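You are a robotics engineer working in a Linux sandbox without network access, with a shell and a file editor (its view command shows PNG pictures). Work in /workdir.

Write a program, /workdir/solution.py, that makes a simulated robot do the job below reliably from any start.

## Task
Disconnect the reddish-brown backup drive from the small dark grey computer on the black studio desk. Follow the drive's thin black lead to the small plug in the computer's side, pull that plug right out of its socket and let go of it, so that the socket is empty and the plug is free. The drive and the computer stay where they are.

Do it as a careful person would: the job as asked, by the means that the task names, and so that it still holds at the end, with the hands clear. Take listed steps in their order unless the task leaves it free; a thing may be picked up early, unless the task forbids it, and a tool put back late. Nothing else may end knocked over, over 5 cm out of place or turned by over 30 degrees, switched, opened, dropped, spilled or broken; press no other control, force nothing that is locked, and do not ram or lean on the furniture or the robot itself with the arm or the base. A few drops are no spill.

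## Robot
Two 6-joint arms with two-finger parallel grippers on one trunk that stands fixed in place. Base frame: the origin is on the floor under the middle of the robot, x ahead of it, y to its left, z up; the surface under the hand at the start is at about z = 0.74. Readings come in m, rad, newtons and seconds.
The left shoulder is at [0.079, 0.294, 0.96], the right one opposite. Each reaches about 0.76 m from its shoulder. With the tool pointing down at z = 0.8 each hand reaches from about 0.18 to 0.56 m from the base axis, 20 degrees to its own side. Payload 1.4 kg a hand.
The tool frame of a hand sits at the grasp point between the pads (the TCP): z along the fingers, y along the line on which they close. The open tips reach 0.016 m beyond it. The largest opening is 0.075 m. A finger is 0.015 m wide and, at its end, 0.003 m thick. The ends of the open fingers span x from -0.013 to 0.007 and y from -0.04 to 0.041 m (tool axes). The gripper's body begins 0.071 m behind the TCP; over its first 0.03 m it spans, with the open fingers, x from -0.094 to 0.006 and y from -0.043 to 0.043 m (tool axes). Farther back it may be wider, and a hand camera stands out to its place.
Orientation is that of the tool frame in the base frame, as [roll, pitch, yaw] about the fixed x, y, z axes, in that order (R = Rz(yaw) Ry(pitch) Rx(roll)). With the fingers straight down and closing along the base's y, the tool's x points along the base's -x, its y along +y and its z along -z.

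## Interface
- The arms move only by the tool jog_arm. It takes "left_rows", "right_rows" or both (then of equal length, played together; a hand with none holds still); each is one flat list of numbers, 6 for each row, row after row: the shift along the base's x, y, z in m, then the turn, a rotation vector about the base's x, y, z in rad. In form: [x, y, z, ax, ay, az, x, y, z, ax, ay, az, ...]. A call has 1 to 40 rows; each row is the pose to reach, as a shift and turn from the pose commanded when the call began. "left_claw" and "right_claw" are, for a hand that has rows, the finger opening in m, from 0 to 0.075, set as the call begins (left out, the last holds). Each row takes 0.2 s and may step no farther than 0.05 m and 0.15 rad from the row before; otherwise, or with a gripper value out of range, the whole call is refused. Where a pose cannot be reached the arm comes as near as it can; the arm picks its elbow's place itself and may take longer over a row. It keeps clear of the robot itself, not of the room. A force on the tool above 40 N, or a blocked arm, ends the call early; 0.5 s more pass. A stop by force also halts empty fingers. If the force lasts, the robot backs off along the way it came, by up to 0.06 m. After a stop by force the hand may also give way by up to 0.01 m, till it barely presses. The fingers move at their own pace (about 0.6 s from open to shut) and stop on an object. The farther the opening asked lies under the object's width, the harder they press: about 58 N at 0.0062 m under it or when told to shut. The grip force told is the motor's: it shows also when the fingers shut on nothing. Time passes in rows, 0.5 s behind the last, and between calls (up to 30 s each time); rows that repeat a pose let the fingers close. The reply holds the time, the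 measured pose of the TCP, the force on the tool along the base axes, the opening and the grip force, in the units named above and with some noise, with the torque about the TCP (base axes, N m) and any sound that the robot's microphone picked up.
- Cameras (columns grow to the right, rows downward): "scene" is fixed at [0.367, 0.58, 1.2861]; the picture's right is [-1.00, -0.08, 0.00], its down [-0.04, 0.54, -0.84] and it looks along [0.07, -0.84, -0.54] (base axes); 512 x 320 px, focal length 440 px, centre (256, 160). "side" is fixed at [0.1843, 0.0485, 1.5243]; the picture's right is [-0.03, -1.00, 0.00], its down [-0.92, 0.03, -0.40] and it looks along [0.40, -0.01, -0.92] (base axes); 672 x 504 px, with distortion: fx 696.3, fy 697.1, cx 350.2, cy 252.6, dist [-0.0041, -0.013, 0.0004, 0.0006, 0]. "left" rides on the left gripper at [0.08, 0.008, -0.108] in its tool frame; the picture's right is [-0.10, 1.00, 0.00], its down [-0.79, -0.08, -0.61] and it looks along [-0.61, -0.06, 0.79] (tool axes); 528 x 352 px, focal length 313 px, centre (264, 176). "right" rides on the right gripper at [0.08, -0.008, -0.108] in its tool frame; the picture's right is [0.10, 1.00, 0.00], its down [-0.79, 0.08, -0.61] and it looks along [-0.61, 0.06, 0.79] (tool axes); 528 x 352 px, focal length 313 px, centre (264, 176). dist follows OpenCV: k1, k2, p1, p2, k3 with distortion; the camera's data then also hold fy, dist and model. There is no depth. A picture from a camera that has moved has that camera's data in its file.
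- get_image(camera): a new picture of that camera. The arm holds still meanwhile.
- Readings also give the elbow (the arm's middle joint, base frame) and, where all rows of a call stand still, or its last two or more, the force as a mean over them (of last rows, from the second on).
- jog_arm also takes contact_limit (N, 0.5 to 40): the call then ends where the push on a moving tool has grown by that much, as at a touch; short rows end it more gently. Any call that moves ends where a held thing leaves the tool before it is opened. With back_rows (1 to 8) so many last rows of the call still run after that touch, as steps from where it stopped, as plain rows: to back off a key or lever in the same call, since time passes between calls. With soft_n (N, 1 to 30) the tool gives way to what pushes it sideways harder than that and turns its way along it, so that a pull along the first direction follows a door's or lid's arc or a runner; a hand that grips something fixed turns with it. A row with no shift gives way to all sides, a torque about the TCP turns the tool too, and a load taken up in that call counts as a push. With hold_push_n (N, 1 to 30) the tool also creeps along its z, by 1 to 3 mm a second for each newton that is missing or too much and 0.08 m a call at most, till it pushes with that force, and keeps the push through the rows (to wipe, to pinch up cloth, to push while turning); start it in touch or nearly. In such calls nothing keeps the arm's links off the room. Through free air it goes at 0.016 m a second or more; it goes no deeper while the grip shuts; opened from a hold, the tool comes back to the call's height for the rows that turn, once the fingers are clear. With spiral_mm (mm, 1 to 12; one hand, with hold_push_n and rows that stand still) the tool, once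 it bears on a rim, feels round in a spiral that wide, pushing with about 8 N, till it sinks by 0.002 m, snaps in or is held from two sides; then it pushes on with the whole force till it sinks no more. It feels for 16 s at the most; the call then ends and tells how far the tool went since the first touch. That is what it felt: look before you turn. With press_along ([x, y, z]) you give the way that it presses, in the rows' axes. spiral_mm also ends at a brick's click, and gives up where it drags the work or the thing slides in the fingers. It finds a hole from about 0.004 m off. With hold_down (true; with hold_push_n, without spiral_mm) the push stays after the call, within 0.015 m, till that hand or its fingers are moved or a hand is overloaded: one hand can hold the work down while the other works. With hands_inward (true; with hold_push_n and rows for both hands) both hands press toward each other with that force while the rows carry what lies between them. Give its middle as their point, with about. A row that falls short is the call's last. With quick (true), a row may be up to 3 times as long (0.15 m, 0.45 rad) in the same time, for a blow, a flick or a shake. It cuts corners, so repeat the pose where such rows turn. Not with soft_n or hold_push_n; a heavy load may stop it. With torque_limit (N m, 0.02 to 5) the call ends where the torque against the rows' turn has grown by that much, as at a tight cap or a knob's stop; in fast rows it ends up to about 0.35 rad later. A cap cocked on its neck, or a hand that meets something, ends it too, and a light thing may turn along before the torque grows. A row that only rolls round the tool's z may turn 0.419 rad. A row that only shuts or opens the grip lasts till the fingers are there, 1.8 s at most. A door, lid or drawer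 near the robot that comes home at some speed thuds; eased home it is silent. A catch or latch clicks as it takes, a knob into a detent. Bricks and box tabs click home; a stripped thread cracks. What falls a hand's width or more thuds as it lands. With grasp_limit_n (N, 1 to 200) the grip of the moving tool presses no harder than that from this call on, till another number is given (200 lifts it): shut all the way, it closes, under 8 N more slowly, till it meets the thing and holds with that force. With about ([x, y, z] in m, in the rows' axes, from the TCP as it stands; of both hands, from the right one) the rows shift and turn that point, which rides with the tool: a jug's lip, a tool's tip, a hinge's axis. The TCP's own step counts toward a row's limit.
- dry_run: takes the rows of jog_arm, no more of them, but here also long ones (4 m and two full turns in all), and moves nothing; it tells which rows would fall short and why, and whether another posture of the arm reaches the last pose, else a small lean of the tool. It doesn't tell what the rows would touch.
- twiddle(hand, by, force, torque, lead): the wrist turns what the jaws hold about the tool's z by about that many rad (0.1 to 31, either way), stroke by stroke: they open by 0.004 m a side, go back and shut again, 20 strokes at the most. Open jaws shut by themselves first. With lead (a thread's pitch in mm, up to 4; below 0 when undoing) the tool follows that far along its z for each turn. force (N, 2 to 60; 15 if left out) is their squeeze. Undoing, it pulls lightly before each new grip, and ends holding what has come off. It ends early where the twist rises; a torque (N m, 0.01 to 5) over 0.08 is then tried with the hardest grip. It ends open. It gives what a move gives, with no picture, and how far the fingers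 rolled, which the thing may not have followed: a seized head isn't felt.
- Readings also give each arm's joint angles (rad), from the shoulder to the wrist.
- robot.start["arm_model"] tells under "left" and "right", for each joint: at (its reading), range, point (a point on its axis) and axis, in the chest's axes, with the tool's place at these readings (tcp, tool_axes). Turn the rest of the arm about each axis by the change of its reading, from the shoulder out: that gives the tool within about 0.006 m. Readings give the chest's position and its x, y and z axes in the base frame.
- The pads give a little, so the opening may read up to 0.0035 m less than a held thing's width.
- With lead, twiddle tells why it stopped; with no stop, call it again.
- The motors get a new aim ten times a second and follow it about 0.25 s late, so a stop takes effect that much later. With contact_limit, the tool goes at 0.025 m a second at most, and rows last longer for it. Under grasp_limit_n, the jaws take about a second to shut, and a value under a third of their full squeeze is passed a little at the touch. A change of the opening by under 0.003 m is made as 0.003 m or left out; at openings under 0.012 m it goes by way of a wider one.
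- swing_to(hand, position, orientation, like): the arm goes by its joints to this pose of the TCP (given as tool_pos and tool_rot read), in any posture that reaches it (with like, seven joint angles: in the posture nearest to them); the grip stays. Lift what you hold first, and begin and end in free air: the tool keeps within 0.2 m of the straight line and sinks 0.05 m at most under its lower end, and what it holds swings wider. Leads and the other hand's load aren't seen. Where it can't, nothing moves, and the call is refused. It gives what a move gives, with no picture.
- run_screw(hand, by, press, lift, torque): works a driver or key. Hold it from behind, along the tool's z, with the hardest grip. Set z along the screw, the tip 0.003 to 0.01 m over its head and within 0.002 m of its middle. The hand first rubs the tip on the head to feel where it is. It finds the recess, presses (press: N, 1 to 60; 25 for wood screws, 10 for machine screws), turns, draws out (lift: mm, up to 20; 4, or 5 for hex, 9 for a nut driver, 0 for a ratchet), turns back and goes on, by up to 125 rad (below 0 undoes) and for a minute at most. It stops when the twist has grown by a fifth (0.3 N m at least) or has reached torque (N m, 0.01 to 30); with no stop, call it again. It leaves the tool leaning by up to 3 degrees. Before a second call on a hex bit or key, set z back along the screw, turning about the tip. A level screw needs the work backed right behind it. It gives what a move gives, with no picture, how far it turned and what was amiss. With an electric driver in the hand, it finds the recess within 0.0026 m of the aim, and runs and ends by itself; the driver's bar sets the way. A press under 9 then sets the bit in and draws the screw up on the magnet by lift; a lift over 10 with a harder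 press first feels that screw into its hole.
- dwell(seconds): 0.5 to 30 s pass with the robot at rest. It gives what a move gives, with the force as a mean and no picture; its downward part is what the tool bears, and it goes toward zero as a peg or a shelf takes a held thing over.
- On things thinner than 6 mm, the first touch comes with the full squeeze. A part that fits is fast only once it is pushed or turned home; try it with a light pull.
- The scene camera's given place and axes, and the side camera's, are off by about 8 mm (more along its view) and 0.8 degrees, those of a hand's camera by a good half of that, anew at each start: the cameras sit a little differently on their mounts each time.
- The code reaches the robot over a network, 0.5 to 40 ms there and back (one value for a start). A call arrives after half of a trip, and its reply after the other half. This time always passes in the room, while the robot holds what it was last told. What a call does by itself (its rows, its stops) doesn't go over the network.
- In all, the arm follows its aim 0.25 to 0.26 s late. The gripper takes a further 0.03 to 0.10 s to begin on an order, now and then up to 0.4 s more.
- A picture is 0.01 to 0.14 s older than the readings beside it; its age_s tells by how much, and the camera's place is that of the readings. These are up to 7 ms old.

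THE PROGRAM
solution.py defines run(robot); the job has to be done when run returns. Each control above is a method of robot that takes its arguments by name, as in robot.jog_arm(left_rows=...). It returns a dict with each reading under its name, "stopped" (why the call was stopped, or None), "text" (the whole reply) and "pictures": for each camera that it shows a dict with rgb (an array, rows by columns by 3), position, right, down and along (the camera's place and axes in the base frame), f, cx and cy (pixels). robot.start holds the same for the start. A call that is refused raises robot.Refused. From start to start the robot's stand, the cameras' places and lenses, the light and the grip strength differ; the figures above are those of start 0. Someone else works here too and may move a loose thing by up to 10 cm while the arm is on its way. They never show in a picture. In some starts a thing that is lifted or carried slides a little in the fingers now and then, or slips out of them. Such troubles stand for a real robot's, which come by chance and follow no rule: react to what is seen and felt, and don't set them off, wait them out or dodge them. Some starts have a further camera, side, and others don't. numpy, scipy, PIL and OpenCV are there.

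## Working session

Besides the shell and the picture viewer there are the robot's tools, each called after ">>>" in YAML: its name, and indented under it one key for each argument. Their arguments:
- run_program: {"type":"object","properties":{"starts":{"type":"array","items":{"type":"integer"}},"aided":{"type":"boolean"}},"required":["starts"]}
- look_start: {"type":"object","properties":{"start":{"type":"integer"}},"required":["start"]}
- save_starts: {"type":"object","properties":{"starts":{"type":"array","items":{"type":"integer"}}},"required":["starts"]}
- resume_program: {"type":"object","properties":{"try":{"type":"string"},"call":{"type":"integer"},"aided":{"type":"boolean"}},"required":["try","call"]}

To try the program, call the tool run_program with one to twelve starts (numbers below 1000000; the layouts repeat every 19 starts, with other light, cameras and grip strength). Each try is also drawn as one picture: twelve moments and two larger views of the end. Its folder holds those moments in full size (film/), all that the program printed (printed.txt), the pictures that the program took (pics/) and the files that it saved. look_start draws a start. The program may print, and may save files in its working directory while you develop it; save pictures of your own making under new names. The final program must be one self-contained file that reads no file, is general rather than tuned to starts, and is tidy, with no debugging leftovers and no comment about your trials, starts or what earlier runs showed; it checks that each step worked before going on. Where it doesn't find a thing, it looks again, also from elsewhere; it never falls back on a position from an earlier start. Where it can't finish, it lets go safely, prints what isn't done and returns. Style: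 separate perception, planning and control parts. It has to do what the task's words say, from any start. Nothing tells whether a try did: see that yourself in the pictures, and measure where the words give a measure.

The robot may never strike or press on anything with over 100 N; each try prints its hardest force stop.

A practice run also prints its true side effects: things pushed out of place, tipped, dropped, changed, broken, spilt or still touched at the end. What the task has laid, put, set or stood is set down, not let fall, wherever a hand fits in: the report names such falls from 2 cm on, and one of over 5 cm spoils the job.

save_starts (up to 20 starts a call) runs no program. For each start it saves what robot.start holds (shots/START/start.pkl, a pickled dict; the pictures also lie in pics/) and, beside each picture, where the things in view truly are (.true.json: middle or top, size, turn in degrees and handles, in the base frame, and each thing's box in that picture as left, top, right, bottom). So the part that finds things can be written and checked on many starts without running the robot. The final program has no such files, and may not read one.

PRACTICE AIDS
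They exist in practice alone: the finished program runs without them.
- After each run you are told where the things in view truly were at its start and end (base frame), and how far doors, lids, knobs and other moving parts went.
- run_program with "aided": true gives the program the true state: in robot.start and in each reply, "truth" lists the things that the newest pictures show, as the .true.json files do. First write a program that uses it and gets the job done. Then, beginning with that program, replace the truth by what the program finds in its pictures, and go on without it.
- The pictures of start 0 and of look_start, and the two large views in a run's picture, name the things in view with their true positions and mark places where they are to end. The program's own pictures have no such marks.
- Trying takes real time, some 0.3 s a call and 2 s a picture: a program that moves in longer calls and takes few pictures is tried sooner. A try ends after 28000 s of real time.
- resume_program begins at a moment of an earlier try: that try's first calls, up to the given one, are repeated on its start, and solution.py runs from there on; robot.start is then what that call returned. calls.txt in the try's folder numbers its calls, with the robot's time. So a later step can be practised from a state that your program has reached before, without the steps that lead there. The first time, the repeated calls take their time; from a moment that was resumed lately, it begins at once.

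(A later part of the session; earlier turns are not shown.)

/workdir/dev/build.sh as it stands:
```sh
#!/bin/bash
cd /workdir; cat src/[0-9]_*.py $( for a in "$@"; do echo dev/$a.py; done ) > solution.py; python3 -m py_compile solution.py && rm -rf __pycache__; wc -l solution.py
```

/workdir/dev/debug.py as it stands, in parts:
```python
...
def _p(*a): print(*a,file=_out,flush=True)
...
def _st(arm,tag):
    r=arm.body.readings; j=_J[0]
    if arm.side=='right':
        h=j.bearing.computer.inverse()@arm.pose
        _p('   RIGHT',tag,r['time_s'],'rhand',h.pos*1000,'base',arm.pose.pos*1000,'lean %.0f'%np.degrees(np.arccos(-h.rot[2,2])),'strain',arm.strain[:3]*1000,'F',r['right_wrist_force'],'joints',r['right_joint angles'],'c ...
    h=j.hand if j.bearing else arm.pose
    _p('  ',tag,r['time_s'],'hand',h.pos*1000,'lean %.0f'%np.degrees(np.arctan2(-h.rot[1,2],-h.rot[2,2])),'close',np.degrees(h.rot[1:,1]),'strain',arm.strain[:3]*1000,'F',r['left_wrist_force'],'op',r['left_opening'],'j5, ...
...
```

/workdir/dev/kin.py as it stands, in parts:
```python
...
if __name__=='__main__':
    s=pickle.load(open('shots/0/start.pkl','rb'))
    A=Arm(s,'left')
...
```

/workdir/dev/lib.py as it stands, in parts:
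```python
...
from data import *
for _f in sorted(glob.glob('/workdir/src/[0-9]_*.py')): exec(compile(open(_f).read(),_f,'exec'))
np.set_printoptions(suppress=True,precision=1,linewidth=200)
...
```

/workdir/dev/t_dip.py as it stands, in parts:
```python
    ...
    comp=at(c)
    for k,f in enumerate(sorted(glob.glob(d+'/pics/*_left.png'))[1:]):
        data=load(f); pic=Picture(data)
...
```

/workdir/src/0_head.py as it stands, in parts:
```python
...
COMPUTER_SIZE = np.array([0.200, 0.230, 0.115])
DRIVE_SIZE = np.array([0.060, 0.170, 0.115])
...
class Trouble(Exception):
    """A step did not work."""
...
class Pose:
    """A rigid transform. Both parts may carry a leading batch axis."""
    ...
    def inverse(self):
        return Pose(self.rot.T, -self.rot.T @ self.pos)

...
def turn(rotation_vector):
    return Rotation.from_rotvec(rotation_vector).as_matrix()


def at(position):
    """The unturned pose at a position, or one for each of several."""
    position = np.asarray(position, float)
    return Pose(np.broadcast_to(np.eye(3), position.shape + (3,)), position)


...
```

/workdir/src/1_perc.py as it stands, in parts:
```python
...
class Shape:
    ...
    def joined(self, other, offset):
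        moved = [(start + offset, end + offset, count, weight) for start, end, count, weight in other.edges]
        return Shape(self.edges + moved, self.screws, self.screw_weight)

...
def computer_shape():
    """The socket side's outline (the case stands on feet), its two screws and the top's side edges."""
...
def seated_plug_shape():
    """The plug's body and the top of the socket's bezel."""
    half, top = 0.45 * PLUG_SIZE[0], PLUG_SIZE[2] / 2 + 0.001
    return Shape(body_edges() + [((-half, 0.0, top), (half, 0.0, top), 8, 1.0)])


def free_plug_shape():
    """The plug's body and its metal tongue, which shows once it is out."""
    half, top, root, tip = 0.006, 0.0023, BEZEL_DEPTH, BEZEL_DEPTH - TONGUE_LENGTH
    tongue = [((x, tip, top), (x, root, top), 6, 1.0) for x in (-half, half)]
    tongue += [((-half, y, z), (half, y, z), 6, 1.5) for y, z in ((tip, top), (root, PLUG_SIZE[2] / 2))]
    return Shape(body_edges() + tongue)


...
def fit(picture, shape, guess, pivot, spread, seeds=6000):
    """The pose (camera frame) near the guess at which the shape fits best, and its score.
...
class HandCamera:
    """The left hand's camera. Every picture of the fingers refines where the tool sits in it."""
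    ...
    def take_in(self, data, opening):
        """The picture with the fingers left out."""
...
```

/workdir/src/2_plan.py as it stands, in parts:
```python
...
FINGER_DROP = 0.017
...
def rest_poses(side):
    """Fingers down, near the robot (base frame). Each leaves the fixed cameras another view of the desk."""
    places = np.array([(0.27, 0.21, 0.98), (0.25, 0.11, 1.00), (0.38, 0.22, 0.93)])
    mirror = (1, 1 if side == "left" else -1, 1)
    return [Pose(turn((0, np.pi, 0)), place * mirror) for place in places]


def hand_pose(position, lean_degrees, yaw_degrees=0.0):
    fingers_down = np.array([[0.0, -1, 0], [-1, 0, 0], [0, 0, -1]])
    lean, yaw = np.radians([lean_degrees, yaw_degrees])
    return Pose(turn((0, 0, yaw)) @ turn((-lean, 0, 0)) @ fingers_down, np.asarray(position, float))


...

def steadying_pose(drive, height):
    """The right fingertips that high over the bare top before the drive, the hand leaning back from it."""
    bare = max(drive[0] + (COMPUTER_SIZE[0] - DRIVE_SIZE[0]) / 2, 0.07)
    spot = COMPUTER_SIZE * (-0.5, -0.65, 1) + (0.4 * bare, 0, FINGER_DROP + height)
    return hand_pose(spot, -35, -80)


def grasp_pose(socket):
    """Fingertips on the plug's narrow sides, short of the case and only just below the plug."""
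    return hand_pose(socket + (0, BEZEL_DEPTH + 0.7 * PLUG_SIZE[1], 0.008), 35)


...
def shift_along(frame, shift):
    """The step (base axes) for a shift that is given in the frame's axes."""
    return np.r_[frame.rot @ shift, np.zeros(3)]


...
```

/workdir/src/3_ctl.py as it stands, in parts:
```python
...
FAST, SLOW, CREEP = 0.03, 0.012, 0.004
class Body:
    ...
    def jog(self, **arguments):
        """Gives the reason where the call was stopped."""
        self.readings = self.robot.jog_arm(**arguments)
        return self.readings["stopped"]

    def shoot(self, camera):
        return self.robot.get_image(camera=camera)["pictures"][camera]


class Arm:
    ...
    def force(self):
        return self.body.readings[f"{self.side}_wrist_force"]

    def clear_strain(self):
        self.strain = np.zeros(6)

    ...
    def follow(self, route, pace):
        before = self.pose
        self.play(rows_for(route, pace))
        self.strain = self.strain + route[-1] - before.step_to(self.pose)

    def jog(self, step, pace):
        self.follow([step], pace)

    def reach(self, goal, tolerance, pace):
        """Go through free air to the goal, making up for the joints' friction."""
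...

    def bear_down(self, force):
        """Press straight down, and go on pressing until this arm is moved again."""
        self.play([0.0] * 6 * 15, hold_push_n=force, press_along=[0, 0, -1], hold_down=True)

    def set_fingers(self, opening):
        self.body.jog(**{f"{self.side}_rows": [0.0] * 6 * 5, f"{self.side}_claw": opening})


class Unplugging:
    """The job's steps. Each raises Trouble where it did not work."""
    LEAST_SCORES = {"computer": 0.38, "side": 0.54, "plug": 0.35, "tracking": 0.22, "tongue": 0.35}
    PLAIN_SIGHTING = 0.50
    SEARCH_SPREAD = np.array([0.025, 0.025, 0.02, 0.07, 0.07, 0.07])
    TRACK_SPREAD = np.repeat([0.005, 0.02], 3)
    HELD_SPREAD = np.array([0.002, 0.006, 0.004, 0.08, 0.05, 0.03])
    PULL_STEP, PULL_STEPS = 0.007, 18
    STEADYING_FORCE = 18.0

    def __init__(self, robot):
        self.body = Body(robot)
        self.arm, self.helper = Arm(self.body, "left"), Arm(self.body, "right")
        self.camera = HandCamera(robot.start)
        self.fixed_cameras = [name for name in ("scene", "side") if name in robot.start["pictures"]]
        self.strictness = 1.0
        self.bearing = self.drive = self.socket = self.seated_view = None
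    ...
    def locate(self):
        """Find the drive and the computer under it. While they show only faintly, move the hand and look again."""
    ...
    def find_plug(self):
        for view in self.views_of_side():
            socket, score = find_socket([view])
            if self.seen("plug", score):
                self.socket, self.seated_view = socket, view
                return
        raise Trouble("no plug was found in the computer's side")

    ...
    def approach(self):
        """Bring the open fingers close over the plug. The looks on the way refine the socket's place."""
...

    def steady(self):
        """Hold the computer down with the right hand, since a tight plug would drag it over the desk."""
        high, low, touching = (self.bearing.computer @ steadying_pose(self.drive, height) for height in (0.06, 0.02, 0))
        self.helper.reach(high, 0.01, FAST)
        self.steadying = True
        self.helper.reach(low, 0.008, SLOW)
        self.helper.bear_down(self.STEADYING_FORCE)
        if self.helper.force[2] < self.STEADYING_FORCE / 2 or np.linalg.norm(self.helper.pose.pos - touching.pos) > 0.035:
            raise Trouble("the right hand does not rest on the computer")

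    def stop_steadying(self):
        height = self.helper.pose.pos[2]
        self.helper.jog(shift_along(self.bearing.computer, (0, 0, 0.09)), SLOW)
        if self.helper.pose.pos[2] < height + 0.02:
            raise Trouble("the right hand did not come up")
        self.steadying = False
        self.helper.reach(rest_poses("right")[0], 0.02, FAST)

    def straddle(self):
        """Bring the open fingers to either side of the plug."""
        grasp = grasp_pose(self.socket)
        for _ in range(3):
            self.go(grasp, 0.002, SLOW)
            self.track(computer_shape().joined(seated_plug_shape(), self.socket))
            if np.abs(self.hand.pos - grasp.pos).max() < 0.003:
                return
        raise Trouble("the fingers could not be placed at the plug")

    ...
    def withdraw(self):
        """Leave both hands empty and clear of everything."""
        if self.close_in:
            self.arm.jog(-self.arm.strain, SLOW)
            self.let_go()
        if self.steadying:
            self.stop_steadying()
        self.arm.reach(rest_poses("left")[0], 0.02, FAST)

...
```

>>> run_program:
  starts: [308]
  aided: true

```text
start 308: the program crashed; ended at 43 s after 32 calls; force stops 0; side effects: none; picture: runs/022_start308/film.png
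truly, at the start (base frame, m): backup drive plug middle [0.535, -0.018, 0.79], turned 81.0 degrees; trackpad middle [0.368, -0.275, 0.744], turned -93.0 degrees; lock key middle [0.4, -0.045, 0.753], slid to -0.0 (shut 0.0, open 0.003); backup start button middle [0.576, -0.22, 0.889], slid to -0.0 (shut 0.0, open 0.003); typing key comma middle [0.346, 0.106, 0.753], slid to -0.0 (shut 0.0, open 0.002); typing key m middle [0.346, 0.128, 0.753], slid to -0.0 (shut 0.0, open 0.002); space bar middle [0.325, 0.16, 0.753], slid to -0.0 (shut 0.0, open 0.003); typing key full stop middle [0.346, 0.085, 0.753], slid to -0.0 (shut 0.0, open 0.002); typing key n middle [0.346, 0.149, 0.753], slid to -0.0 (shut 0.0, open 0.002); typing key k middle [0.366, 0.112, 0.753], slid to -0.0 (shut 0.0, open 0.002); typing key j middle [0.366, 0.134, 0.753], slid to -0.0 (shut 0.0, open 0.002); typing key l middle [0.366, 0.091, 0.753], slid to -0.0 (shut 0.0, open 0.002); typing key solidus middle [0.346, 0.063, 0.753], slid to -0.0 (shut 0.0, open 0.002); typing key b middle [0.346, 0.171, 0.753], slid to -0.0 (shut 0.0, open 0.002); typing key h middle [0.366, 0.155, 0.753], slid to -0.0 (shut 0.0, open 0.002); typing key semicolon middle [0.366, 0.069, 0.753], slid to -0.0 (shut 0.0, open 0.002)
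truly, at the end (base frame, m): backup drive plug middle [0.535, -0.018, 0.79], turned 82.0 degrees; backup drive lead middle [0.584, -0.004, 0.827]; backup start button middle [0.576, -0.22, 0.889], slid to -0.0 (shut 0.0, open 0.003); backup drive middle [0.61, -0.17, 0.912], turned -90.0 degrees; computer middle [0.57, -0.15, 0.797], turned -90.0 degrees; typing key equals sign middle [0.406, 0.038, 0.753], slid to -0.0 (shut 0.0, open 0.002); typing key hyphen-minus middle [0.406, 0.06, 0.753], slid to -0.0 (shut 0.0, open 0.002); lock key middle [0.4, -0.045, 0.753], slid to -0.0 (shut 0.0, open 0.003); typing key right square bracket middle [0.386, 0.032, 0.753], slid to -0.0 (shut 0.0, open 0.002); typing key zero middle [0.406, 0.081, 0.753], slid to -0.0 (shut 0.0, open 0.002); typing key left square bracket middle [0.386, 0.054, 0.753], slid to -0.0 (shut 0.0, open 0.002); typing key nine middle [0.406, 0.103, 0.753], slid to -0.0 (shut 0.0, open 0.002); typing key p middle [0.386, 0.075, 0.753], slid to -0.0 (shut 0.0, open 0.002); typing key o middle [0.386, 0.097, 0.753], slid to -0.0 (shut 0.0, open 0.002); enter key middle [0.357, 0.0, 0.753], slid to -0.0 (shut 0.0, open 0.003); typing key eight middle [0.406, 0.124, 0.753], slid to -0.0 (shut 0.0, open 0.002)
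truly, parts that move: lock key slides from 0 (shut) to 3 (open) mm: -0 at the start, -0 to -0 on the way, -0 at the end; backup start button slides from 0 (shut) to 3 (open) mm: -0 at the start, -0 to -0 on the way, -0 at the end; typing key comma slides from 0 (shut) to 2 (open) mm: -0 at the start, -0 to -0 on the way, -0 at the end; typing key m slides from 0 (shut) to 2 (open) mm: -0 at the start, -0 to -0 on the way, -0 at the end; space bar slides from 0 (shut) to 3 (open) mm: -0 at the start, -0 to -0 on the way, -0 at the end; typing key full stop slides from 0 (shut) to 2 (open) mm: -0 at the start, -0 to -0 on the way, -0 at the end; typing key n slides from 0 (shut) to 2 (open) mm: -0 at the start, -0 to -0 on the way, -0 at the end; typing key k slides from 0 (shut) to 2 (open) mm: -0 at the start, -0 to -0 on the way, -0 at the end
Traceback (most recent call last):
  File "solution.py", line 873, in run
    s=np.r_[way*0.012,0,0,0]; h.jog(s,SLOW); tot+=s
                              ~~~~~^^^^^^^^
  File "solution.py", line 571, in jog
    self.follow([step], pace)
    ~~~~~~~~~~~^^^^^^^^^^^^^^
  File "solution.py", line 833, in g
    r=f(self,*a,**k)
  File "solution.py", line 567, in follow
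    self.play(rows_for(route, pace))
    ~~~~~~~~~^^^^^^^^^^^^^^^^^^^^^^^
  File "solution.py", line 563, in play
    raise Trouble(f"the {self.side} arm was stopped ({stopped})")
<run_path>.Trouble: the right arm was stopped (stopped in row 3 (right hand): the arm was blocked (hand on something outside); the commanded pose is now the measured one)
```

```bash
cd /workdir && sed -n '/####/,$p' runs/022_start308/out.txt | sed 's/ comp .*//; s/rhand \[[^]]*\] //; s/   RIGHT //' | cut -c1-200
```

```text
#### lean 35 ratio 0.5
jog [155.5 -13.4 -18.2] 17.9 base [ 503.8 -192.9  918.1] lean 35 strain [ 2.3 -1.  -5. ] F [-2.0, 1.2, 2.0] joints [0.248, 0.351, 0.0, 1.735, 0.438, 1.616, 0.063]
jog [  2.3  -1.  -47. ] 19.5 base [ 510.2 -193.7  873.5] lean 36 strain [-4.1 -0.2 -2.4] F [1.6, 1.4, 3.4] joints [0.243, 0.422, 0.0, 1.826, 0.265, 1.614, 0.059]
jog [-4.1 -0.2 -2.4] 20.4 base [ 510.1 -193.7  873.3] lean 36 strain [-8.1 -0.5 -4.6] F [-3.3, -0.3, 1.0] joints [0.241, 0.426, 0.0, 1.822, 0.271, 1.611, 0.058]
jog [-4.  -0.2 -2.2] 21.4 base [ 510.  -193.3  873.2] lean 36 strain [-12.   -1.1  -6.6] F [-2.0, 0.1, 2.2] joints [0.243, 0.426, 0.0, 1.822, 0.271, 1.611, 0.058]
jog [ -5.9  -1.  -12. ] 22.5 base [ 509.5 -192.8  872.5] lean 37 strain [ -5.4  -1.5 -11.3] F [1.7, -0.1, 7.1] joints [0.239, 0.414, 0.0, 1.852, 0.23, 1.602, 0.058]
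jog [ -5.9  -1.  -12. ] 23.6 base [ 510.  -192.   871.2] lean 39 strain [-11.8  -3.4 -22. ] F [-1.0, -0.6, 10.6] joints [0.237, 0.401, 0.0, 1.89, 0.176, 1.592, 0.058]
jog [ -5.9  -1.  -12. ] 24.8 base [ 510.9 -191.3  870.7] lean 41 strain [-18.6  -5.1 -33.5] F [-3.5, -1.3, 14.4] joints [0.239, 0.389, 0.0, 1.93, 0.11, 1.593, 0.058]
jog [ -5.9  -1.  -12. ] 25.9 base [ 513.9 -190.   869.7] lean 43 strain [-27.5  -7.4 -44.5] F [-4.6, -2.0, 16.8] joints [0.241, 0.384, 0.0, 1.967, 0.04, 1.595, 0.059]
jog [ -5.9  -1.  -12. ] 27.0 base [ 531.6 -185.7  868. ] lean 49 strain [-51.2 -12.8 -54.8] F [-0.4, -0.5, 12.3] joints [0.243, 0.41, 0.0, 2.004, -0.124, 1.6, 0.059]
jog [29.6  5.2 60. ] 29.0 base [ 506.5 -191.9  873. ] lean 35 strain [ 3.5 -1.4  0.2] F [-4.8, -1.9, 0.8] joints [0.243, 0.419, 0.0, 1.829, 0.276, 1.6, 0.061]
jog [ 0.  0. 40.] 30.5 base [ 499.1 -194.3  893.4] lean 32 strain [10.9  1.  19.8] F [1.6, 1.0, -1.8] joints [0.241, 0.403, 0.0, 1.74, 0.442, 1.6, 0.058]
#### lean 35 ratio 0.8
jog [ 7.   0.4 19.7] 31.4 base [ 506.6 -194.   913.1] lean 35 strain [-0.5  0.1  0. ] F [1.7, 0.2, -1.0] joints [0.243, 0.372, 0.0, 1.721, 0.442, 1.609, 0.052]
jog [ -0.5   0.1 -42. ] 33.0 base [ 508.6 -193.9  885.5] lean 36 strain [ -2.5  -0.  -14.4] F [-0.9, -0.1, 1.8] joints [0.241, 0.396, 0.0, 1.815, 0.297, 1.609, 0.052]
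jog [ -2.5  -0.  -14.4] 34.1 base [ 507.3 -193.8  873.8] lean 36 strain [ -3.7  -0.2 -17.1] F [0.6, -0.2, 2.2] joints [0.243, 0.417, 0.0, 1.833, 0.269, 1.613, 0.058]
jog [ -9.5  -1.7 -12. ] 35.3 base [ 507.5 -193.   873. ] lean 38 strain [ -9.7  -2.5 -11.2] F [1.3, -0.8, 5.9] joints [0.244, 0.398, 0.0, 1.88, 0.204, 1.613, 0.059]
jog [ -9.5  -1.7 -12. ] 36.4 base [ 506.8 -192.9  871.8] lean 40 strain [-18.4  -4.2 -22. ] F [1.1, -0.6, 10.0] joints [0.244, 0.375, 0.0, 1.943, 0.12, 1.613, 0.061]
jog [ -9.5  -1.7 -12. ] 37.5 base [ 506.4 -192.6  870.9] lean 43 strain [-27.5  -6.2 -33.1] F [-1.2, -1.2, 11.3] joints [0.244, 0.356, 0.0, 1.998, 0.04, 1.611, 0.065]
jog [ -9.5  -1.7 -12. ] 38.7 base [ 506.4 -192.1  869.9] lean 46 strain [-36.9  -8.3 -44.1] F [-2.8, -2.4, 15.1] joints [0.244, 0.34, 0.0, 2.058, -0.054, 1.613, 0.072]
jog [ -9.5  -1.7 -12. ] 39.8 base [ 515.6 -188.7  868.5] lean 51 strain [-55.6 -13.4 -54.7] F [0.8, 0.1, 10.6] joints [0.25, 0.351, 0.0, 2.112, -0.204, 1.616, 0.07]
jog [ -9.5  -1.7 -12. ] 40.9 base [ 517.  -187.7  867.1] lean 53 strain [-66.4 -16.  -65.3] F [0.2, -1.4, 12.0] joints [0.251, 0.351, 0.0, 2.159, -0.3, 1.621, 0.07]
```

```bash
cd /workdir && cat > dev/press.py <<'E'
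# ---- dev only: pressing experiment ----
def run(robot):
    j=Unplugging(robot); j.locate(); j.find_plug(); j.approach(); h=j.helper
    h.set_fingers(0.0)
    for lean,tilt in ((-13,12),(-13,6),(-8,16)):
        _p('#### lean',lean,'tilt',tilt)
        def pose(x,z):
            p=hand_pose((-0.062+x,-0.15,0.115+0.017+z),lean)
            return j.bearing.computer@Pose(turn((0,-np.radians(tilt),0))@p.rot,p.pos)
        h.reach(pose(-0.08,0.08),0.015,FAST); h.reach(pose(0,0.025),0.008,SLOW); h.clear_strain()
        p0=h.pose.pos; tot=np.zeros(6)
        for k in range(8):
            s=np.r_[0,0,-0.012,0,0,0]; h.jog(s,SLOW); tot+=s
            if np.linalg.norm((h.pose.pos-p0)[:2])>0.02 or h.force[2]>22: break
        for c in ('scene','side','right','left'): j.body.shoot(c)
        j.arm.jog(np.r_[0,0,0.005,0,0,0],SLOW); j.body.readings=robot.dwell(seconds=5); _st(h,'after')
        h.jog(-tot,SLOW)
E
dev/build.sh debug press
```

```text
880 solution.py
```

>>> run_program:
  starts: [308]
  aided: true

```text
start 308: the program ran to its end; ended at 78 s after 60 calls; force stops 0; side effects: none; picture: runs/023_start308/film.png
truly, at the start (base frame, m): backup drive plug middle [0.535, -0.018, 0.79], turned 81.0 degrees; trackpad middle [0.368, -0.275, 0.744], turned -93.0 degrees; lock key middle [0.4, -0.045, 0.753], slid to -0.0 (shut 0.0, open 0.003); backup start button middle [0.576, -0.22, 0.889], slid to -0.0 (shut 0.0, open 0.003); typing key comma middle [0.346, 0.106, 0.753], slid to -0.0 (shut 0.0, open 0.002); typing key m middle [0.346, 0.128, 0.753], slid to -0.0 (shut 0.0, open 0.002); space bar middle [0.325, 0.16, 0.753], slid to -0.0 (shut 0.0, open 0.003); typing key full stop middle [0.346, 0.085, 0.753], slid to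 -0.0 (shut 0.0, open 0.002); typing key n middle [0.346, 0.149, 0.753], slid to -0.0 (shut 0.0, open 0.002); typing key k middle [0.366, 0.112, 0.753], slid to -0.0 (shut 0.0, open 0.002); typing key j middle [0.366, 0.134, 0.753], slid to -0.0 (shut 0.0, open 0.002); typing key l middle [0.366, 0.091, 0.753], slid to -0.0 (shut 0.0, open 0.002); typing key solidus middle [0.346, 0.063, 0.753], slid to -0.0 (shut 0.0, open 0.002); typing key b middle [0.346, 0.171, 0.753], slid to -0.0 (shut 0.0, open 0.002); typing key h middle [0.366, 0.155, 0.753], slid to -0.0 (shut 0.0, open 0.002); typing key semicolon middle [0.366, 0.069, 0.753], slid to -0.0 (shut 0.0, open 0.002)
truly, at the end (base frame, m): backup drive plug middle [0.535, -0.018, 0.79], turned 82.0 degrees; backup drive lead middle [0.584, -0.004, 0.827]; backup start button middle [0.577, -0.22, 0.889], slid to -0.0 (shut 0.0, open 0.003); backup drive middle [0.61, -0.17, 0.912], turned -90.0 degrees; computer middle [0.57, -0.15, 0.797], turned -90.0 degrees; typing key equals sign middle [0.406, 0.038, 0.753], slid to -0.0 (shut 0.0, open 0.002); lock key middle [0.4, -0.045, 0.753], slid to -0.0 (shut 0.0, open 0.003); typing key hyphen-minus middle [0.406, 0.06, 0.753], slid to -0.0 (shut 0.0, open 0.002); typing key right square bracket middle [0.386, 0.032, 0.753], slid to -0.0 (shut 0.0, open 0.002); typing key zero middle [0.406, 0.081, 0.753], slid to -0.0 (shut 0.0, open 0.002); typing key left square bracket middle [0.386, 0.054, 0.753], slid to -0.0 (shut 0.0, open 0.002); typing key nine middle [0.406, 0.103, 0.753], slid to -0.0 (shut 0.0, open 0.002); typing key p middle [0.386, 0.075, 0.753], slid to -0.0 (shut 0.0, open 0.002); enter key middle [0.357, 0.0, 0.753], slid to -0.0 (shut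 0.0, open 0.003); typing key o middle [0.386, 0.097, 0.753], slid to -0.0 (shut 0.0, open 0.002); typing key eight middle [0.406, 0.124, 0.753], slid to -0.0 (shut 0.0, open 0.002)
truly, parts that move: lock key slides from 0 (shut) to 3 (open) mm: -0 at the start, -0 to -0 on the way, -0 at the end; backup start button slides from 0 (shut) to 3 (open) mm: -0 at the start, -0 to -0 on the way, -0 at the end; typing key comma slides from 0 (shut) to 2 (open) mm: -0 at the start, -0 to -0 on the way, -0 at the end; typing key m slides from 0 (shut) to 2 (open) mm: -0 at the start, -0 to -0 on the way, -0 at the end; space bar slides from 0 (shut) to 3 (open) mm: -0 at the start, -0 to -0 on the way, -0 at the end; typing key full stop slides from 0 (shut) to 2 (open) mm: -0 at the start, -0 to -0 on the way, -0 at the end; typing key n slides from 0 (shut) to 2 (open) mm: -0 at the start, -0 to -0 on the way, -0 at the end; typing key k slides from 0 (shut) to 2 (open) mm: -0 at the start, -0 to -0 on the way, -0 at the end
```

```bash
cd /workdir && sed -n '/####/,$p' runs/023_start308/out.txt | sed 's/ comp .*//; s/rhand \[[^]]*\] //; s/   RIGHT //' | cut -c1-200; ls runs/023_start308/pics/*.png | tail -13
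```

```text
#### lean -13 tilt 12
jog [ 73.3 -13.5  12. ] 22.5 base [ 423.1 -193.7  940. ] lean 17 strain [ 0.8 -0.3  3.3] F [2.7, 1.9, 0.2] joints [0.332, 0.229, 0.0, 1.73, 0.925, 1.429, -1.241]
jog [ 80.8  -0.4 -51.7] 24.8 base [ 499.5 -195.9  893.8] lean 18 strain [ 4.4  1.8 -5.5] F [-5.9, -0.8, -1.4] joints [0.267, 0.525, 0.0, 1.506, 0.846, 1.41, -1.304]
jog [  0.   0. -12.] 25.8 base [ 504.5 -194.3  885.7] lean 19 strain [-5.  -1.6 -3.9] F [0.2, -0.6, 3.0] joints [0.267, 0.539, 0.0, 1.522, 0.799, 1.41, -1.304]
jog [  0.   0. -12.] 26.7 base [ 504.7 -194.2  874.4] lean 18 strain [-5.2 -1.7 -4.6] F [1.0, 0.2, 1.3] joints [0.267, 0.553, 0.0, 1.545, 0.764, 1.41, -1.304]
jog [  0.   0. -12.] 27.6 base [ 505.6 -194.   871.5] lean 19 strain [ -6.1  -1.9 -13.7] F [1.0, 1.0, 6.6] joints [0.267, 0.559, 0.0, 1.552, 0.752, 1.41, -1.304]
jog [  0.   0. -12.] 28.6 base [ 505.5 -194.2  870.8] lean 19 strain [ -6.   -1.7 -25. ] F [0.8, 0.3, 12.1] joints [0.267, 0.552, 0.0, 1.566, 0.735, 1.41, -1.304]
jog [  0.   0. -12.] 29.5 base [ 505.5 -194.3  869.9] lean 19 strain [ -6.   -1.6 -36.1] F [-2.4, 0.6, 16.9] joints [0.267, 0.545, 0.0, 1.581, 0.717, 1.41, -1.304]
jog [  0.   0. -12.] 30.4 base [ 506.9 -193.9  869.2] lean 20 strain [ -7.4  -2.  -47.4] F [-5.0, 0.7, 21.0] joints [0.265, 0.538, 0.0, 1.6, 0.689, 1.41, -1.304]
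jog [  0.   0. -12.] 31.4 base [ 512.2 -193.2  868.7] lean 22 strain [-12.7  -2.7 -58.9] F [-9.1, -0.8, 23.9] joints [0.267, 0.538, 0.0, 1.611, 0.651, 1.414, -1.299]
   jog [0. 0. 5.] 32.4 hand [-34.7  36.5  86.7] lean 38 close [-0.   1.2] strain [ 0.3  0.6 -8.3] F [0.5, -0.6, -0.5] op 0.0358 j5,7 0.681 1.97
after 38.0 base [ 514.6 -192.6  868.4] lean 22 strain [-12.7  -2.7 -58.9] F [-8.4, -0.6, 22.5] joints [0.267, 0.539, 0.0, 1.611, 0.639, 1.415, -1.299]
jog [-0. -0. 84.] 40.1 base [ 502.4 -195.4  887.1] lean 18 strain [-0.5  0.1  6.4] F [-1.9, -0.8, -1.3] joints [0.265, 0.541, 0.0, 1.508, 0.829, 1.408, -1.311]
#### lean -13 tilt 6
jog [-78.5   1.4  56.2] 41.6 base [ 430.1 -194.6  945.4] lean 15 strain [-6.2  0.6 -2.1] F [3.7, 0.3, 0.7] joints [0.304, 0.321, 0.0, 1.574, 1.068, 1.382, -1.26]
jog [ 73.8   0.5 -57.1] 44.0 base [ 495.6 -192.8  892. ] lean 14 strain [ 8.3 -1.3 -3.7] F [-4.9, -1.0, -0.2] joints [0.265, 0.613, 0.0, 1.358, 1.009, 1.382, -1.292]
jog [ 8.3 -1.3 -3.7] 44.9 base [ 506.3 -192.1  889.3] lean 15 strain [ 5.8 -3.3 -4.8] F [-6.4, -1.2, -1.3] joints [0.258, 0.649, 0.0, 1.311, 1.012, 1.377, -1.307]
jog [  0.   0. -12.] 45.9 base [ 509.1 -191.5  881.6] lean 15 strain [-2.8 -0.6 -4.3] F [0.2, -0.6, 1.3] joints [0.258, 0.66, 0.0, 1.323, 0.983, 1.377, -1.307]
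jog [  0.   0. -12.] 46.8 base [ 509.4 -191.4  872.3] lean 15 strain [-3.1 -0.7 -7. ] F [3.8, 1.2, 4.5] joints [0.258, 0.67, 0.0, 1.344, 0.953, 1.377, -1.307]
jog [  0.   0. -12.] 47.7 base [ 509.3 -191.1  871.6] lean 15 strain [ -3.   -1.  -18.3] F [2.8, 1.1, 8.3] joints [0.258, 0.66, 0.0, 1.367, 0.93, 1.377, -1.307]
jog [  0.   0. -12.] 48.7 base [ 509.5 -191.8  870.6] lean 15 strain [ -3.2  -0.3 -29.3] F [2.1, 0.9, 13.2] joints [0.257, 0.658, 0.0, 1.372, 0.923, 1.377, -1.307]
jog [  0.   0. -12.] 49.6 base [ 509.5 -191.7  869.8] lean 16 strain [ -3.2  -0.4 -40.5] F [-0.1, -0.4, 17.2] joints [0.257, 0.651, 0.0, 1.389, 0.906, 1.377, -1.307]
jog [  0.   0. -12.] 50.5 base [ 509.3 -191.6  869.3] lean 16 strain [ -3.   -0.5 -52. ] F [-3.2, -0.9, 22.0] joints [0.258, 0.646, 0.0, 1.403, 0.89, 1.379, -1.3]
jog [  0.   0. -12.] 51.5 base [ 509.5 -191.7  868.4] lean 16 strain [ -3.2  -0.4 -63.1] F [-6.4, -0.5, 25.8] joints [0.258, 0.641, 0.0, 1.414, 0.876, 1.379, -1.3]
   jog [0. 0. 5.] 52.5 hand [-35.6  35.9  88. ] lean 38 close [0.1 1.6] strain [ 1.4  0.8 -4.5] F [-9.8, 3.4, 0.9] op 0.0358 j5,7 0.696 1.972
after 58.1 base [ 509.5 -191.7  868.4] lean 16 strain [ -3.2  -0.4 -63.1] F [-6.7, -0.7, 24.0] joints [0.258, 0.641, 0.0, 1.414, 0.876, 1.381, -1.299]
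jog [-0. -0. 84.] 60.2 base [ 506.8 -193.   890. ] lean 15 strain [-0.5  0.9 -0.7] F [-5.6, 0.0, -0.5] joints [0.257, 0.648, 0.0, 1.309, 1.014, 1.379, -1.309]
#### lean -8 tilt 16
jog [-82.9  -1.   53.3] 61.8 base [ 425.6 -195.5  940.4] lean 17 strain [-1.7  1.5  2.9] F [2.9, 0.5, 0.6] joints [0.368, 0.213, 0.0, 1.763, 0.878, 1.527, -1.22]
jog [ 78.3   1.4 -52.1] 64.1 base [ 497.8 -192.9  889.4] lean 18 strain [ 6.1 -1.2 -1.1] F [-4.7, -0.5, 0.3] joints [0.316, 0.494, 0.0, 1.593, 0.744, 1.527, -1.26]
jog [  0.   0. -12.] 65.0 base [ 502.9 -192.   882.2] lean 19 strain [-5.1 -0.9 -4.8] F [-0.9, 0.7, 2.2] joints [0.316, 0.506, 0.0, 1.607, 0.698, 1.527, -1.262]
jog [  0.   0. -12.] 66.0 base [ 504.2 -192.2  871.4] lean 19 strain [-6.4 -0.7 -6. ] F [-0.2, 0.4, 2.4] joints [0.314, 0.525, 0.0, 1.623, 0.665, 1.527, -1.264]
jog [  0.   0. -12.] 66.9 base [ 505.7 -191.9  871. ] lean 19 strain [ -7.9  -1.  -17.6] F [3.1, 3.2, 9.1] joints [0.316, 0.524, 0.0, 1.632, 0.649, 1.532, -1.264]
jog [  0.   0. -12.] 67.8 base [ 507.9 -191.6  870.3] lean 20 strain [-10.1  -1.3 -28.9] F [-1.4, 1.4, 11.4] joints [0.316, 0.522, 0.0, 1.642, 0.625, 1.538, -1.264]
jog [  0.   0. -12.] 68.8 base [ 511.7 -190.7  869.4] lean 22 strain [-13.9  -2.2 -40. ] F [-4.2, 0.6, 14.6] joints [0.319, 0.52, 0.0, 1.658, 0.586, 1.55, -1.264]
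jog [  0.   0. -12.] 69.7 base [ 518.1 -189.7  868.7] lean 23 strain [-20.3  -3.2 -51.3] F [-5.4, 0.9, 16.3] joints [0.321, 0.524, 0.0, 1.669, 0.541, 1.557, -1.262]
   jog [0. 0. 5.] 70.8 hand [-34.7  36.   91.9] lean 38 close [0.1 1.7] strain [ 1.6  0.5 -2. ] F [-3.6, 1.0, 0.2] op 0.0358 j5,7 0.716 1.97
after 76.3 base [ 518.3 -189.7  868.6] lean 23 strain [-20.3  -3.2 -51.3] F [-6.1, 0.4, 18.0] joints [0.321, 0.524, 0.0, 1.669, 0.539, 1.557, -1.262]
jog [-0. -0. 72.] 78.2 base [ 501.3 -194.8  881.3] lean 17 strain [-3.3  1.9  8. ] F [-1.3, -0.4, -0.7] joints [0.314, 0.52, 0.0, 1.585, 0.735, 1.534, -1.271]
runs/023_start308/pics/013_left.png
runs/023_start308/pics/027_scene.png
runs/023_start308/pics/028_side.png
runs/023_start308/pics/029_right.png
runs/023_start308/pics/030_left.png
runs/023_start308/pics/047_scene.png
runs/023_start308/pics/048_side.png
runs/023_start308/pics/049_right.png
runs/023_start308/pics/050_left.png
runs/023_start308/pics/065_scene.png
runs/023_start308/pics/066_side.png
runs/023_start308/pics/067_right.png
runs/023_start308/pics/068_left.png
```

```bash
cd /workdir && P=runs/023_start308/pics; python3 - <<'E'
import cv2,numpy as np
P='runs/023_start308/pics/'
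def crop(f,x0,y0,x1,y1,h=420):
    im=cv2.imread(P+f)[y0:y1,x0:x1]; im=np.clip(255*(im/255.)**0.6,0,255).astype(np.uint8); return cv2.resize(im,(int(im.shape[1]*h/im.shape[0]),h),interpolation=cv2.INTER_CUBIC)
r1=np.hstack([crop('027_scene.png',70,0,330,210),crop('047_scene.png',70,0,330,210)])
r2=np.hstack([crop('048_side.png',300,0,672,400),crop('049_right.png',0,0,528,352)])
w=max(r1.shape[1],r2.shape[1]); pad=lambda r:np.pad(r,((0,0),(0,w-r.shape[1]),(0,0)))
cv2.imwrite('dev/m.png',np.vstack([pad(r1),pad(r2)]))
E
```

```text
(no output)
```

View /workdir/dev/m.png

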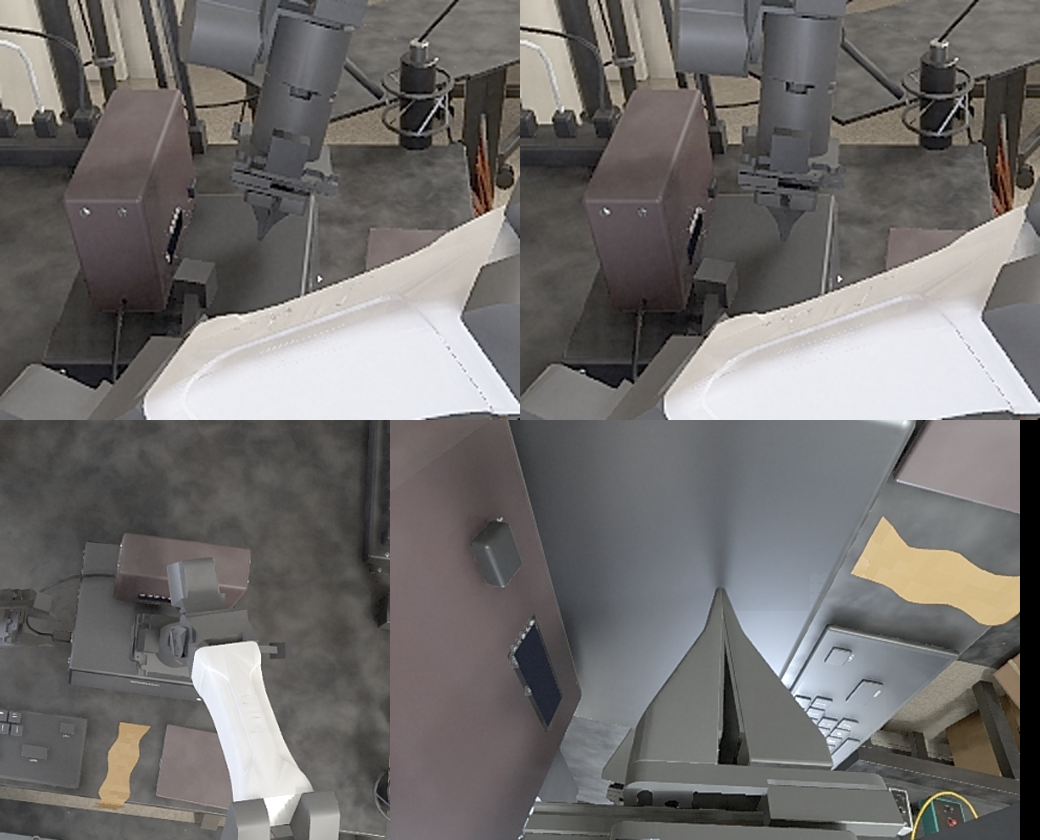

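```bash
cd /workdir && python3 - <<'E'
def sub(path, old, new):
    t=open(path).read()
    assert t.count(old)==1, (path, old, t.count(old))
    open(path,'w').write(t.replace(old,new))
def between(path,a,b,new):
    t=open(path).read(); i=t.index(a); k=t.index(b,i)
    open(path,'w').write(t[:i]+new+t[k:])
pl,c='src/2_plan.py','src/3_ctl.py'
between(pl,'def steadying_pose','def grasp_pose','''def steadying_pose(drive, back, height):
    """The right fingertips that far back from, and over, the bare top in front of the drive.

    The hand is side-on to the drive and nearly upright, so that its push runs through the soft wrist.
    """
    bare = max(drive[0] + (COMPUTER_SIZE[0] - DRIVE_SIZE[0]) / 2, 0.08)
    spot = COMPUTER_SIZE * (-0.5, -0.65, 1) + (0.35 * bare - back, 0, FINGER_DROP + height)
    return Pose(turn(np.radians([0, -8, 0])) @ hand_pose(spot, -13).rot, spot)


''')
between(c,'    def bear_down','    def set_fingers','''    def bear_down(self, force):
        """Go down until the fingertips press that hard. The push lasts until this arm is moved again."""
        self.clear_strain()
        start = self.pose.pos
        for _ in range(10):
            self.jog(np.array([0, 0, -0.012, 0, 0, 0]), SLOW)
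            if np.any(np.abs(self.pose.pos - start) > (0.02, 0.02, 0.055)):
                break
            if self.force[2] > force:
                return
        raise Trouble(f"the {self.side} hand finds no firm footing")

''')
between(c,'    def steady(self)','    def straddle','''    def steady(self):
        """Hold the computer down with the right hand, since a tight plug would drag it over the desk."""
        self.helper.set_fingers(0.0)
        self.helper.reach(self.bearing.computer @ steadying_pose(self.drive, 0.08, 0.08), 0.015, FAST)
        self.steadying = True
        self.helper.reach(self.bearing.computer @ steadying_pose(self.drive, 0.0, 0.025), 0.008, SLOW)
        self.helper.bear_down(self.STEADYING_FORCE)

    def stop_steadying(self):
        """Lift the right hand straight off the computer, then back from the drive."""
        height = self.helper.pose.pos[2]
        lift = np.array([0, 0, 0.03 - self.helper.strain[2], 0, 0, 0])
        self.helper.follow([lift, lift + shift_along(self.bearing.computer, (-0.08, 0, 0.05))], SLOW)
        if self.helper.pose.pos[2] < height + 0.03:
            raise Trouble("the right hand did not come up")
        self.steadying = False

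''')
sub(c,'STEADYING_FORCE = 18.0','STEADYING_FORCE = 15.0')
sub(c,'''        self.arm.reach(rest_poses("left")[0], 0.02, FAST)''','''        for arm in (self.helper, self.arm):
            arm.reach(rest_poses(arm.side)[0], 0.02, FAST)''')
E
sed -n 1,60p dev/lib.py; cat runs/019_start308/pics/038_left.json; cat > dev/t_drag.py <<'E'
import sys,glob,json,os
import numpy as np, cv2
from multiprocessing import Pool
exec(''.join(open(f).read() for f in sorted(glob.glob('src/[0-9]_*.py'))))
import pickle
np.set_printoptions(suppress=True,precision=1,linewidth=200)
def load(f):
    d=json.load(open(f[:-4]+'.json')); d['rgb']=cv2.imread(f)[...,::-1]; return d
st=pickle.load(open('shots/0/start.pkl','rb'))
SOCK=np.array([-0.035,0,0.05])
def case(a):
    before,afters=a; out=[]
    cam=HandCamera(st); p0=cam.take_in(load(before),0.0358)
    guess=cam.tool@grasp_pose(SOCK).inverse()
    seated,s0=fit(p0,computer_shape().joined(seated_plug_shape(),SOCK),guess,SOCK,Unplugging.TRACK_SPREAD)
    y0=(seated.inverse()@cam.tool).pos[1]
    held=(seated.inverse()@cam.tool).inverse()@at(SOCK); held=Pose(held.rot,held.pos*(1,0,1))
    for f in afters:
        p=cam.take_in(load(f),0.0152); exp=p.camera.inverse()@p0.camera@seated
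        r=[fit(p,computer_shape(),g,SOCK,Unplugging.TRACK_SPREAD) for g in (exp,seated)]
        tr=lambda c:1000*((c.inverse()@cam.tool).pos[1]-y0)
        pl,ts=fit(p,free_plug_shape(),cam.tool@held,np.zeros(3),Unplugging.HELD_SPREAD)
        out.append('%s s0 %.2f read %.0f | stayed %.2f (%.0f) followed %.2f (%.0f) | tongue %.2f'%(f[5:].replace('/pics',''),s0,tr(exp),r[0][1],tr(r[0][0]),r[1][1],tr(r[1][0]),ts))
    return out
cases=[]
for d in sorted(glob.glob('runs/019_*')):
    L=sorted(glob.glob(d+'/pics/*_left.png'))
    if d.endswith('308'):
        cases+= [(d+'/pics/026_left.png',[d+'/pics/%03d_left.png'%k for k in (38,40,43,45,47)]),(d+'/pics/075_left.png',[d+'/pics/088_left.png'])]
    else: cases.append((L[-3],[L[-2]]))
for d in sorted(glob.glob('runs/01[2-5]_*'))+glob.glob('runs/02[01]_*'):
    L=sorted(glob.glob(d+'/pics/*_left.png'))
    t=open(d+'/out.txt').read() if os.path.exists(d+'/out.txt') else ''
    if t.count('== pull')==1 and t.count('   tongue ')==1 and t.count('== socket_is_empty')==1: cases.append((L[-5],[L[-4]]))
with Pool(4) as P:
    for o in P.imap(case,cases): print('\n'.join(o))
E
OMP_NUM_THREADS=1 python3 dev/t_drag.py
```

```text
import sys,glob
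sys.path.insert(0,'/workdir/dev')
from data import *
for _f in sorted(glob.glob('/workdir/src/[0-9]_*.py')): exec(compile(open(_f).read(),_f,'exec'))
np.set_printoptions(suppress=True,precision=1,linewidth=200)
def canvas(pic,k=1,g=0.6):
    a=(255*(pic.rgb[...,::-1]/255.)**g).astype(np.uint8); return cv2.resize(a,None,fx=k,fy=k,interpolation=cv2.INTER_CUBIC)
def draw(im,pic,shape,pose,k=1,col=(0,255,0)):
    for u in pic.project(pose.apply(shape.points)): cv2.circle(im,tuple(np.round((u+.5)*k-.5).astype(int).tolist()),1 if k>1 else 0,col,-1)
    for u in pic.project(pose.apply(shape.screws)): cv2.circle(im,tuple(np.round((u+.5)*k-.5).astype(int).tolist()),2,(0,0,255),1)
def tile(ims,cols,out='/workdir/dev/m.png'):
    h=max(i.shape[0] for i in ims);w=max(i.shape[1] for i in ims)
    ims=[cv2.copyMakeBorder(i,0,h-i.shape[0],0,w-i.shape[1],0) for i in ims]
    while len(ims)%cols: ims.append(ims[0]*0)
    cv2.imwrite(out,np.vstack([np.hstack(ims[i:i+cols]) for i in range(0,len(ims),cols)]))
def toolpose(r): return Pose(Rotation.from_euler('xyz',r['left_tool_rot']).as_matrix(),np.array(r['left_tool_pos']))
SOCK=np.array([-0.035,0,0.05])
def truecomp(P): return at(P-SOCK-(0,0.017,0))
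{"position": [0.5094, -0.0013, 0.9224], "right": [-0.9819, 0.1141, -0.1516], "down": [0.1107, 0.9934, 0.0305], "along": [0.154, 0.0131, -0.988], "f": 312.8, "cx": 264.0, "cy": 176.0, "age_s": 0.08}019_start300/025_left.png s0 0.32 read 26 | stayed 0.18 (25) followed 0.09 (-1) | tongue 0.52
019_start301/026_left.png s0 0.33 read 36 | stayed 0.21 (33) followed 0.09 (4) | tongue 0.55
019_start302/025_left.png s0 0.36 read 32 | stayed 0.13 (29) followed 0.10 (2) | tongue 0.54
019_start303/025_left.png s0 0.44 read 25 | stayed 0.19 (21) followed 0.16 (16) | tongue 0.56
019_start304/025_left.png s0 0.36 read 27 | stayed 0.11 (24) followed 0.09 (-3) | tongue 0.55
019_start305/027_left.png s0 0.39 read 38 | stayed 0.13 (35) followed 0.10 (3) | tongue 0.56
019_start306/025_left.png s0 0.36 read 25 | stayed 0.29 (22) followed 0.23 (16) | tongue 0.53
019_start307/028_left.png s0 0.38 read 31 | stayed 0.16 (28) followed 0.09 (15) | tongue 0.53
019_start308/038_left.png s0 0.34 read 18 | stayed 0.37 (1) followed 0.37 (1) | tongue 0.17
019_start308/040_left.png s0 0.34 read 26 | stayed 0.38 (2) followed 0.38 (2) | tongue 0.16
019_start308/043_left.png s0 0.34 read 34 | stayed 0.10 (40) followed 0.37 (1) | tongue 0.16
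019_start308/045_left.png s0 0.34 read 40 | stayed 0.10 (41) followed 0.38 (1) | tongue 0.16
019_start308/047_left.png s0 0.34 read 47 | stayed 0.10 (42) followed 0.37 (1) | tongue 0.16
019_start308/088_left.png s0 0.38 read 45 | stayed 0.20 (30) followed 0.06 (-4) | tongue 0.55
019_start309/023_left.png s0 0.42 read 20 | stayed 0.18 (16) followed 0.12 (8) | tongue 0.57
019_start310/029_left.png s0 0.34 read 35 | stayed 0.22 (31) followed 0.05 (-2) | tongue 0.56
019_start311/034_left.png s0 0.34 read 37 | stayed 0.18 (34) followed 0.10 (3) | tongue 0.57
012_start100/020_left.png s0 0.37 read 21 | stayed 0.38 (19) followed 0.36 (17) | tongue 0.54
012_start101/023_left.png s0 0.42 read 24 | stayed 0.15 (20) followed 0.15 (12) | tongue 0.54
012_start102/026_left.png s0 0.38 read 25 | stayed 0.14 (24) followed 0.10 (-2) | tongue 0.53
012_start103/027_left.png s0 0.39 read 33 | stayed 0.20 (31) followed 0.09 (3) | tongue 0.55
012_start104/025_left.png s0 0.35 read 38 | stayed 0.17 (37) followed 0.05 (-4) | tongue 0.54
012_start105/023_left.png s0 0.36 read 29 | stayed 0.23 (27) followed 0.10 (3) | tongue 0.55
012_start106/021_left.png s0 0.35 read 19 | stayed 0.37 (17) followed 0.36 (17) | tongue 0.52
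012_start107/028_left.png s0 0.42 read 41 | stayed 0.16 (37) followed 0.10 (3) | tongue 0.59
012_start108/021_left.png s0 0.36 read 31 | stayed 0.22 (28) followed 0.10 (1) | tongue 0.55
012_start109/028_left.png s0 0.40 read 21 | stayed 0.22 (21) followed 0.18 (16) | tongue 0.56
012_start110/023_left.png s0 0.42 read 31 | stayed 0.16 (28) followed 0.10 (0) | tongue 0.58
012_start111/024_left.png s0 0.40 read 30 | stayed 0.14 (27) followed 0.10 (-1) | tongue 0.54
015_start102/022_left.png s0 0.37 read 27 | stayed 0.13 (24) followed 0.09 (-3) | tongue 0.53
015_start104/026_left.png s0 0.33 read 34 | stayed 0.21 (32) followed 0.05 (3) | tongue 0.53
015_start107/026_left.png s0 0.43 read 42 | stayed 0.17 (37) followed 0.10 (4) | tongue 0.59
015_start19/023_left.png s0 0.36 read 23 | stayed 0.28 (23) followed 0.24 (15) | tongue 0.53
015_start206/023_left.png s0 0.30 read 24 | stayed 0.28 (21) followed 0.28 (20) | tongue 0.53
015_start207/023_left.png s0 0.38 read 24 | stayed 0.15 (21) followed 0.09 (-2) | tongue 0.53
020_start308/030_left.png s0 0.36 read 45 | stayed 0.18 (39) followed 0.08 (4) | tongue 0.54
021_start308/036_left.png s0 0.38 read 46 | stayed 0.21 (40) followed 0.06 (1) | tongue 0.57
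```

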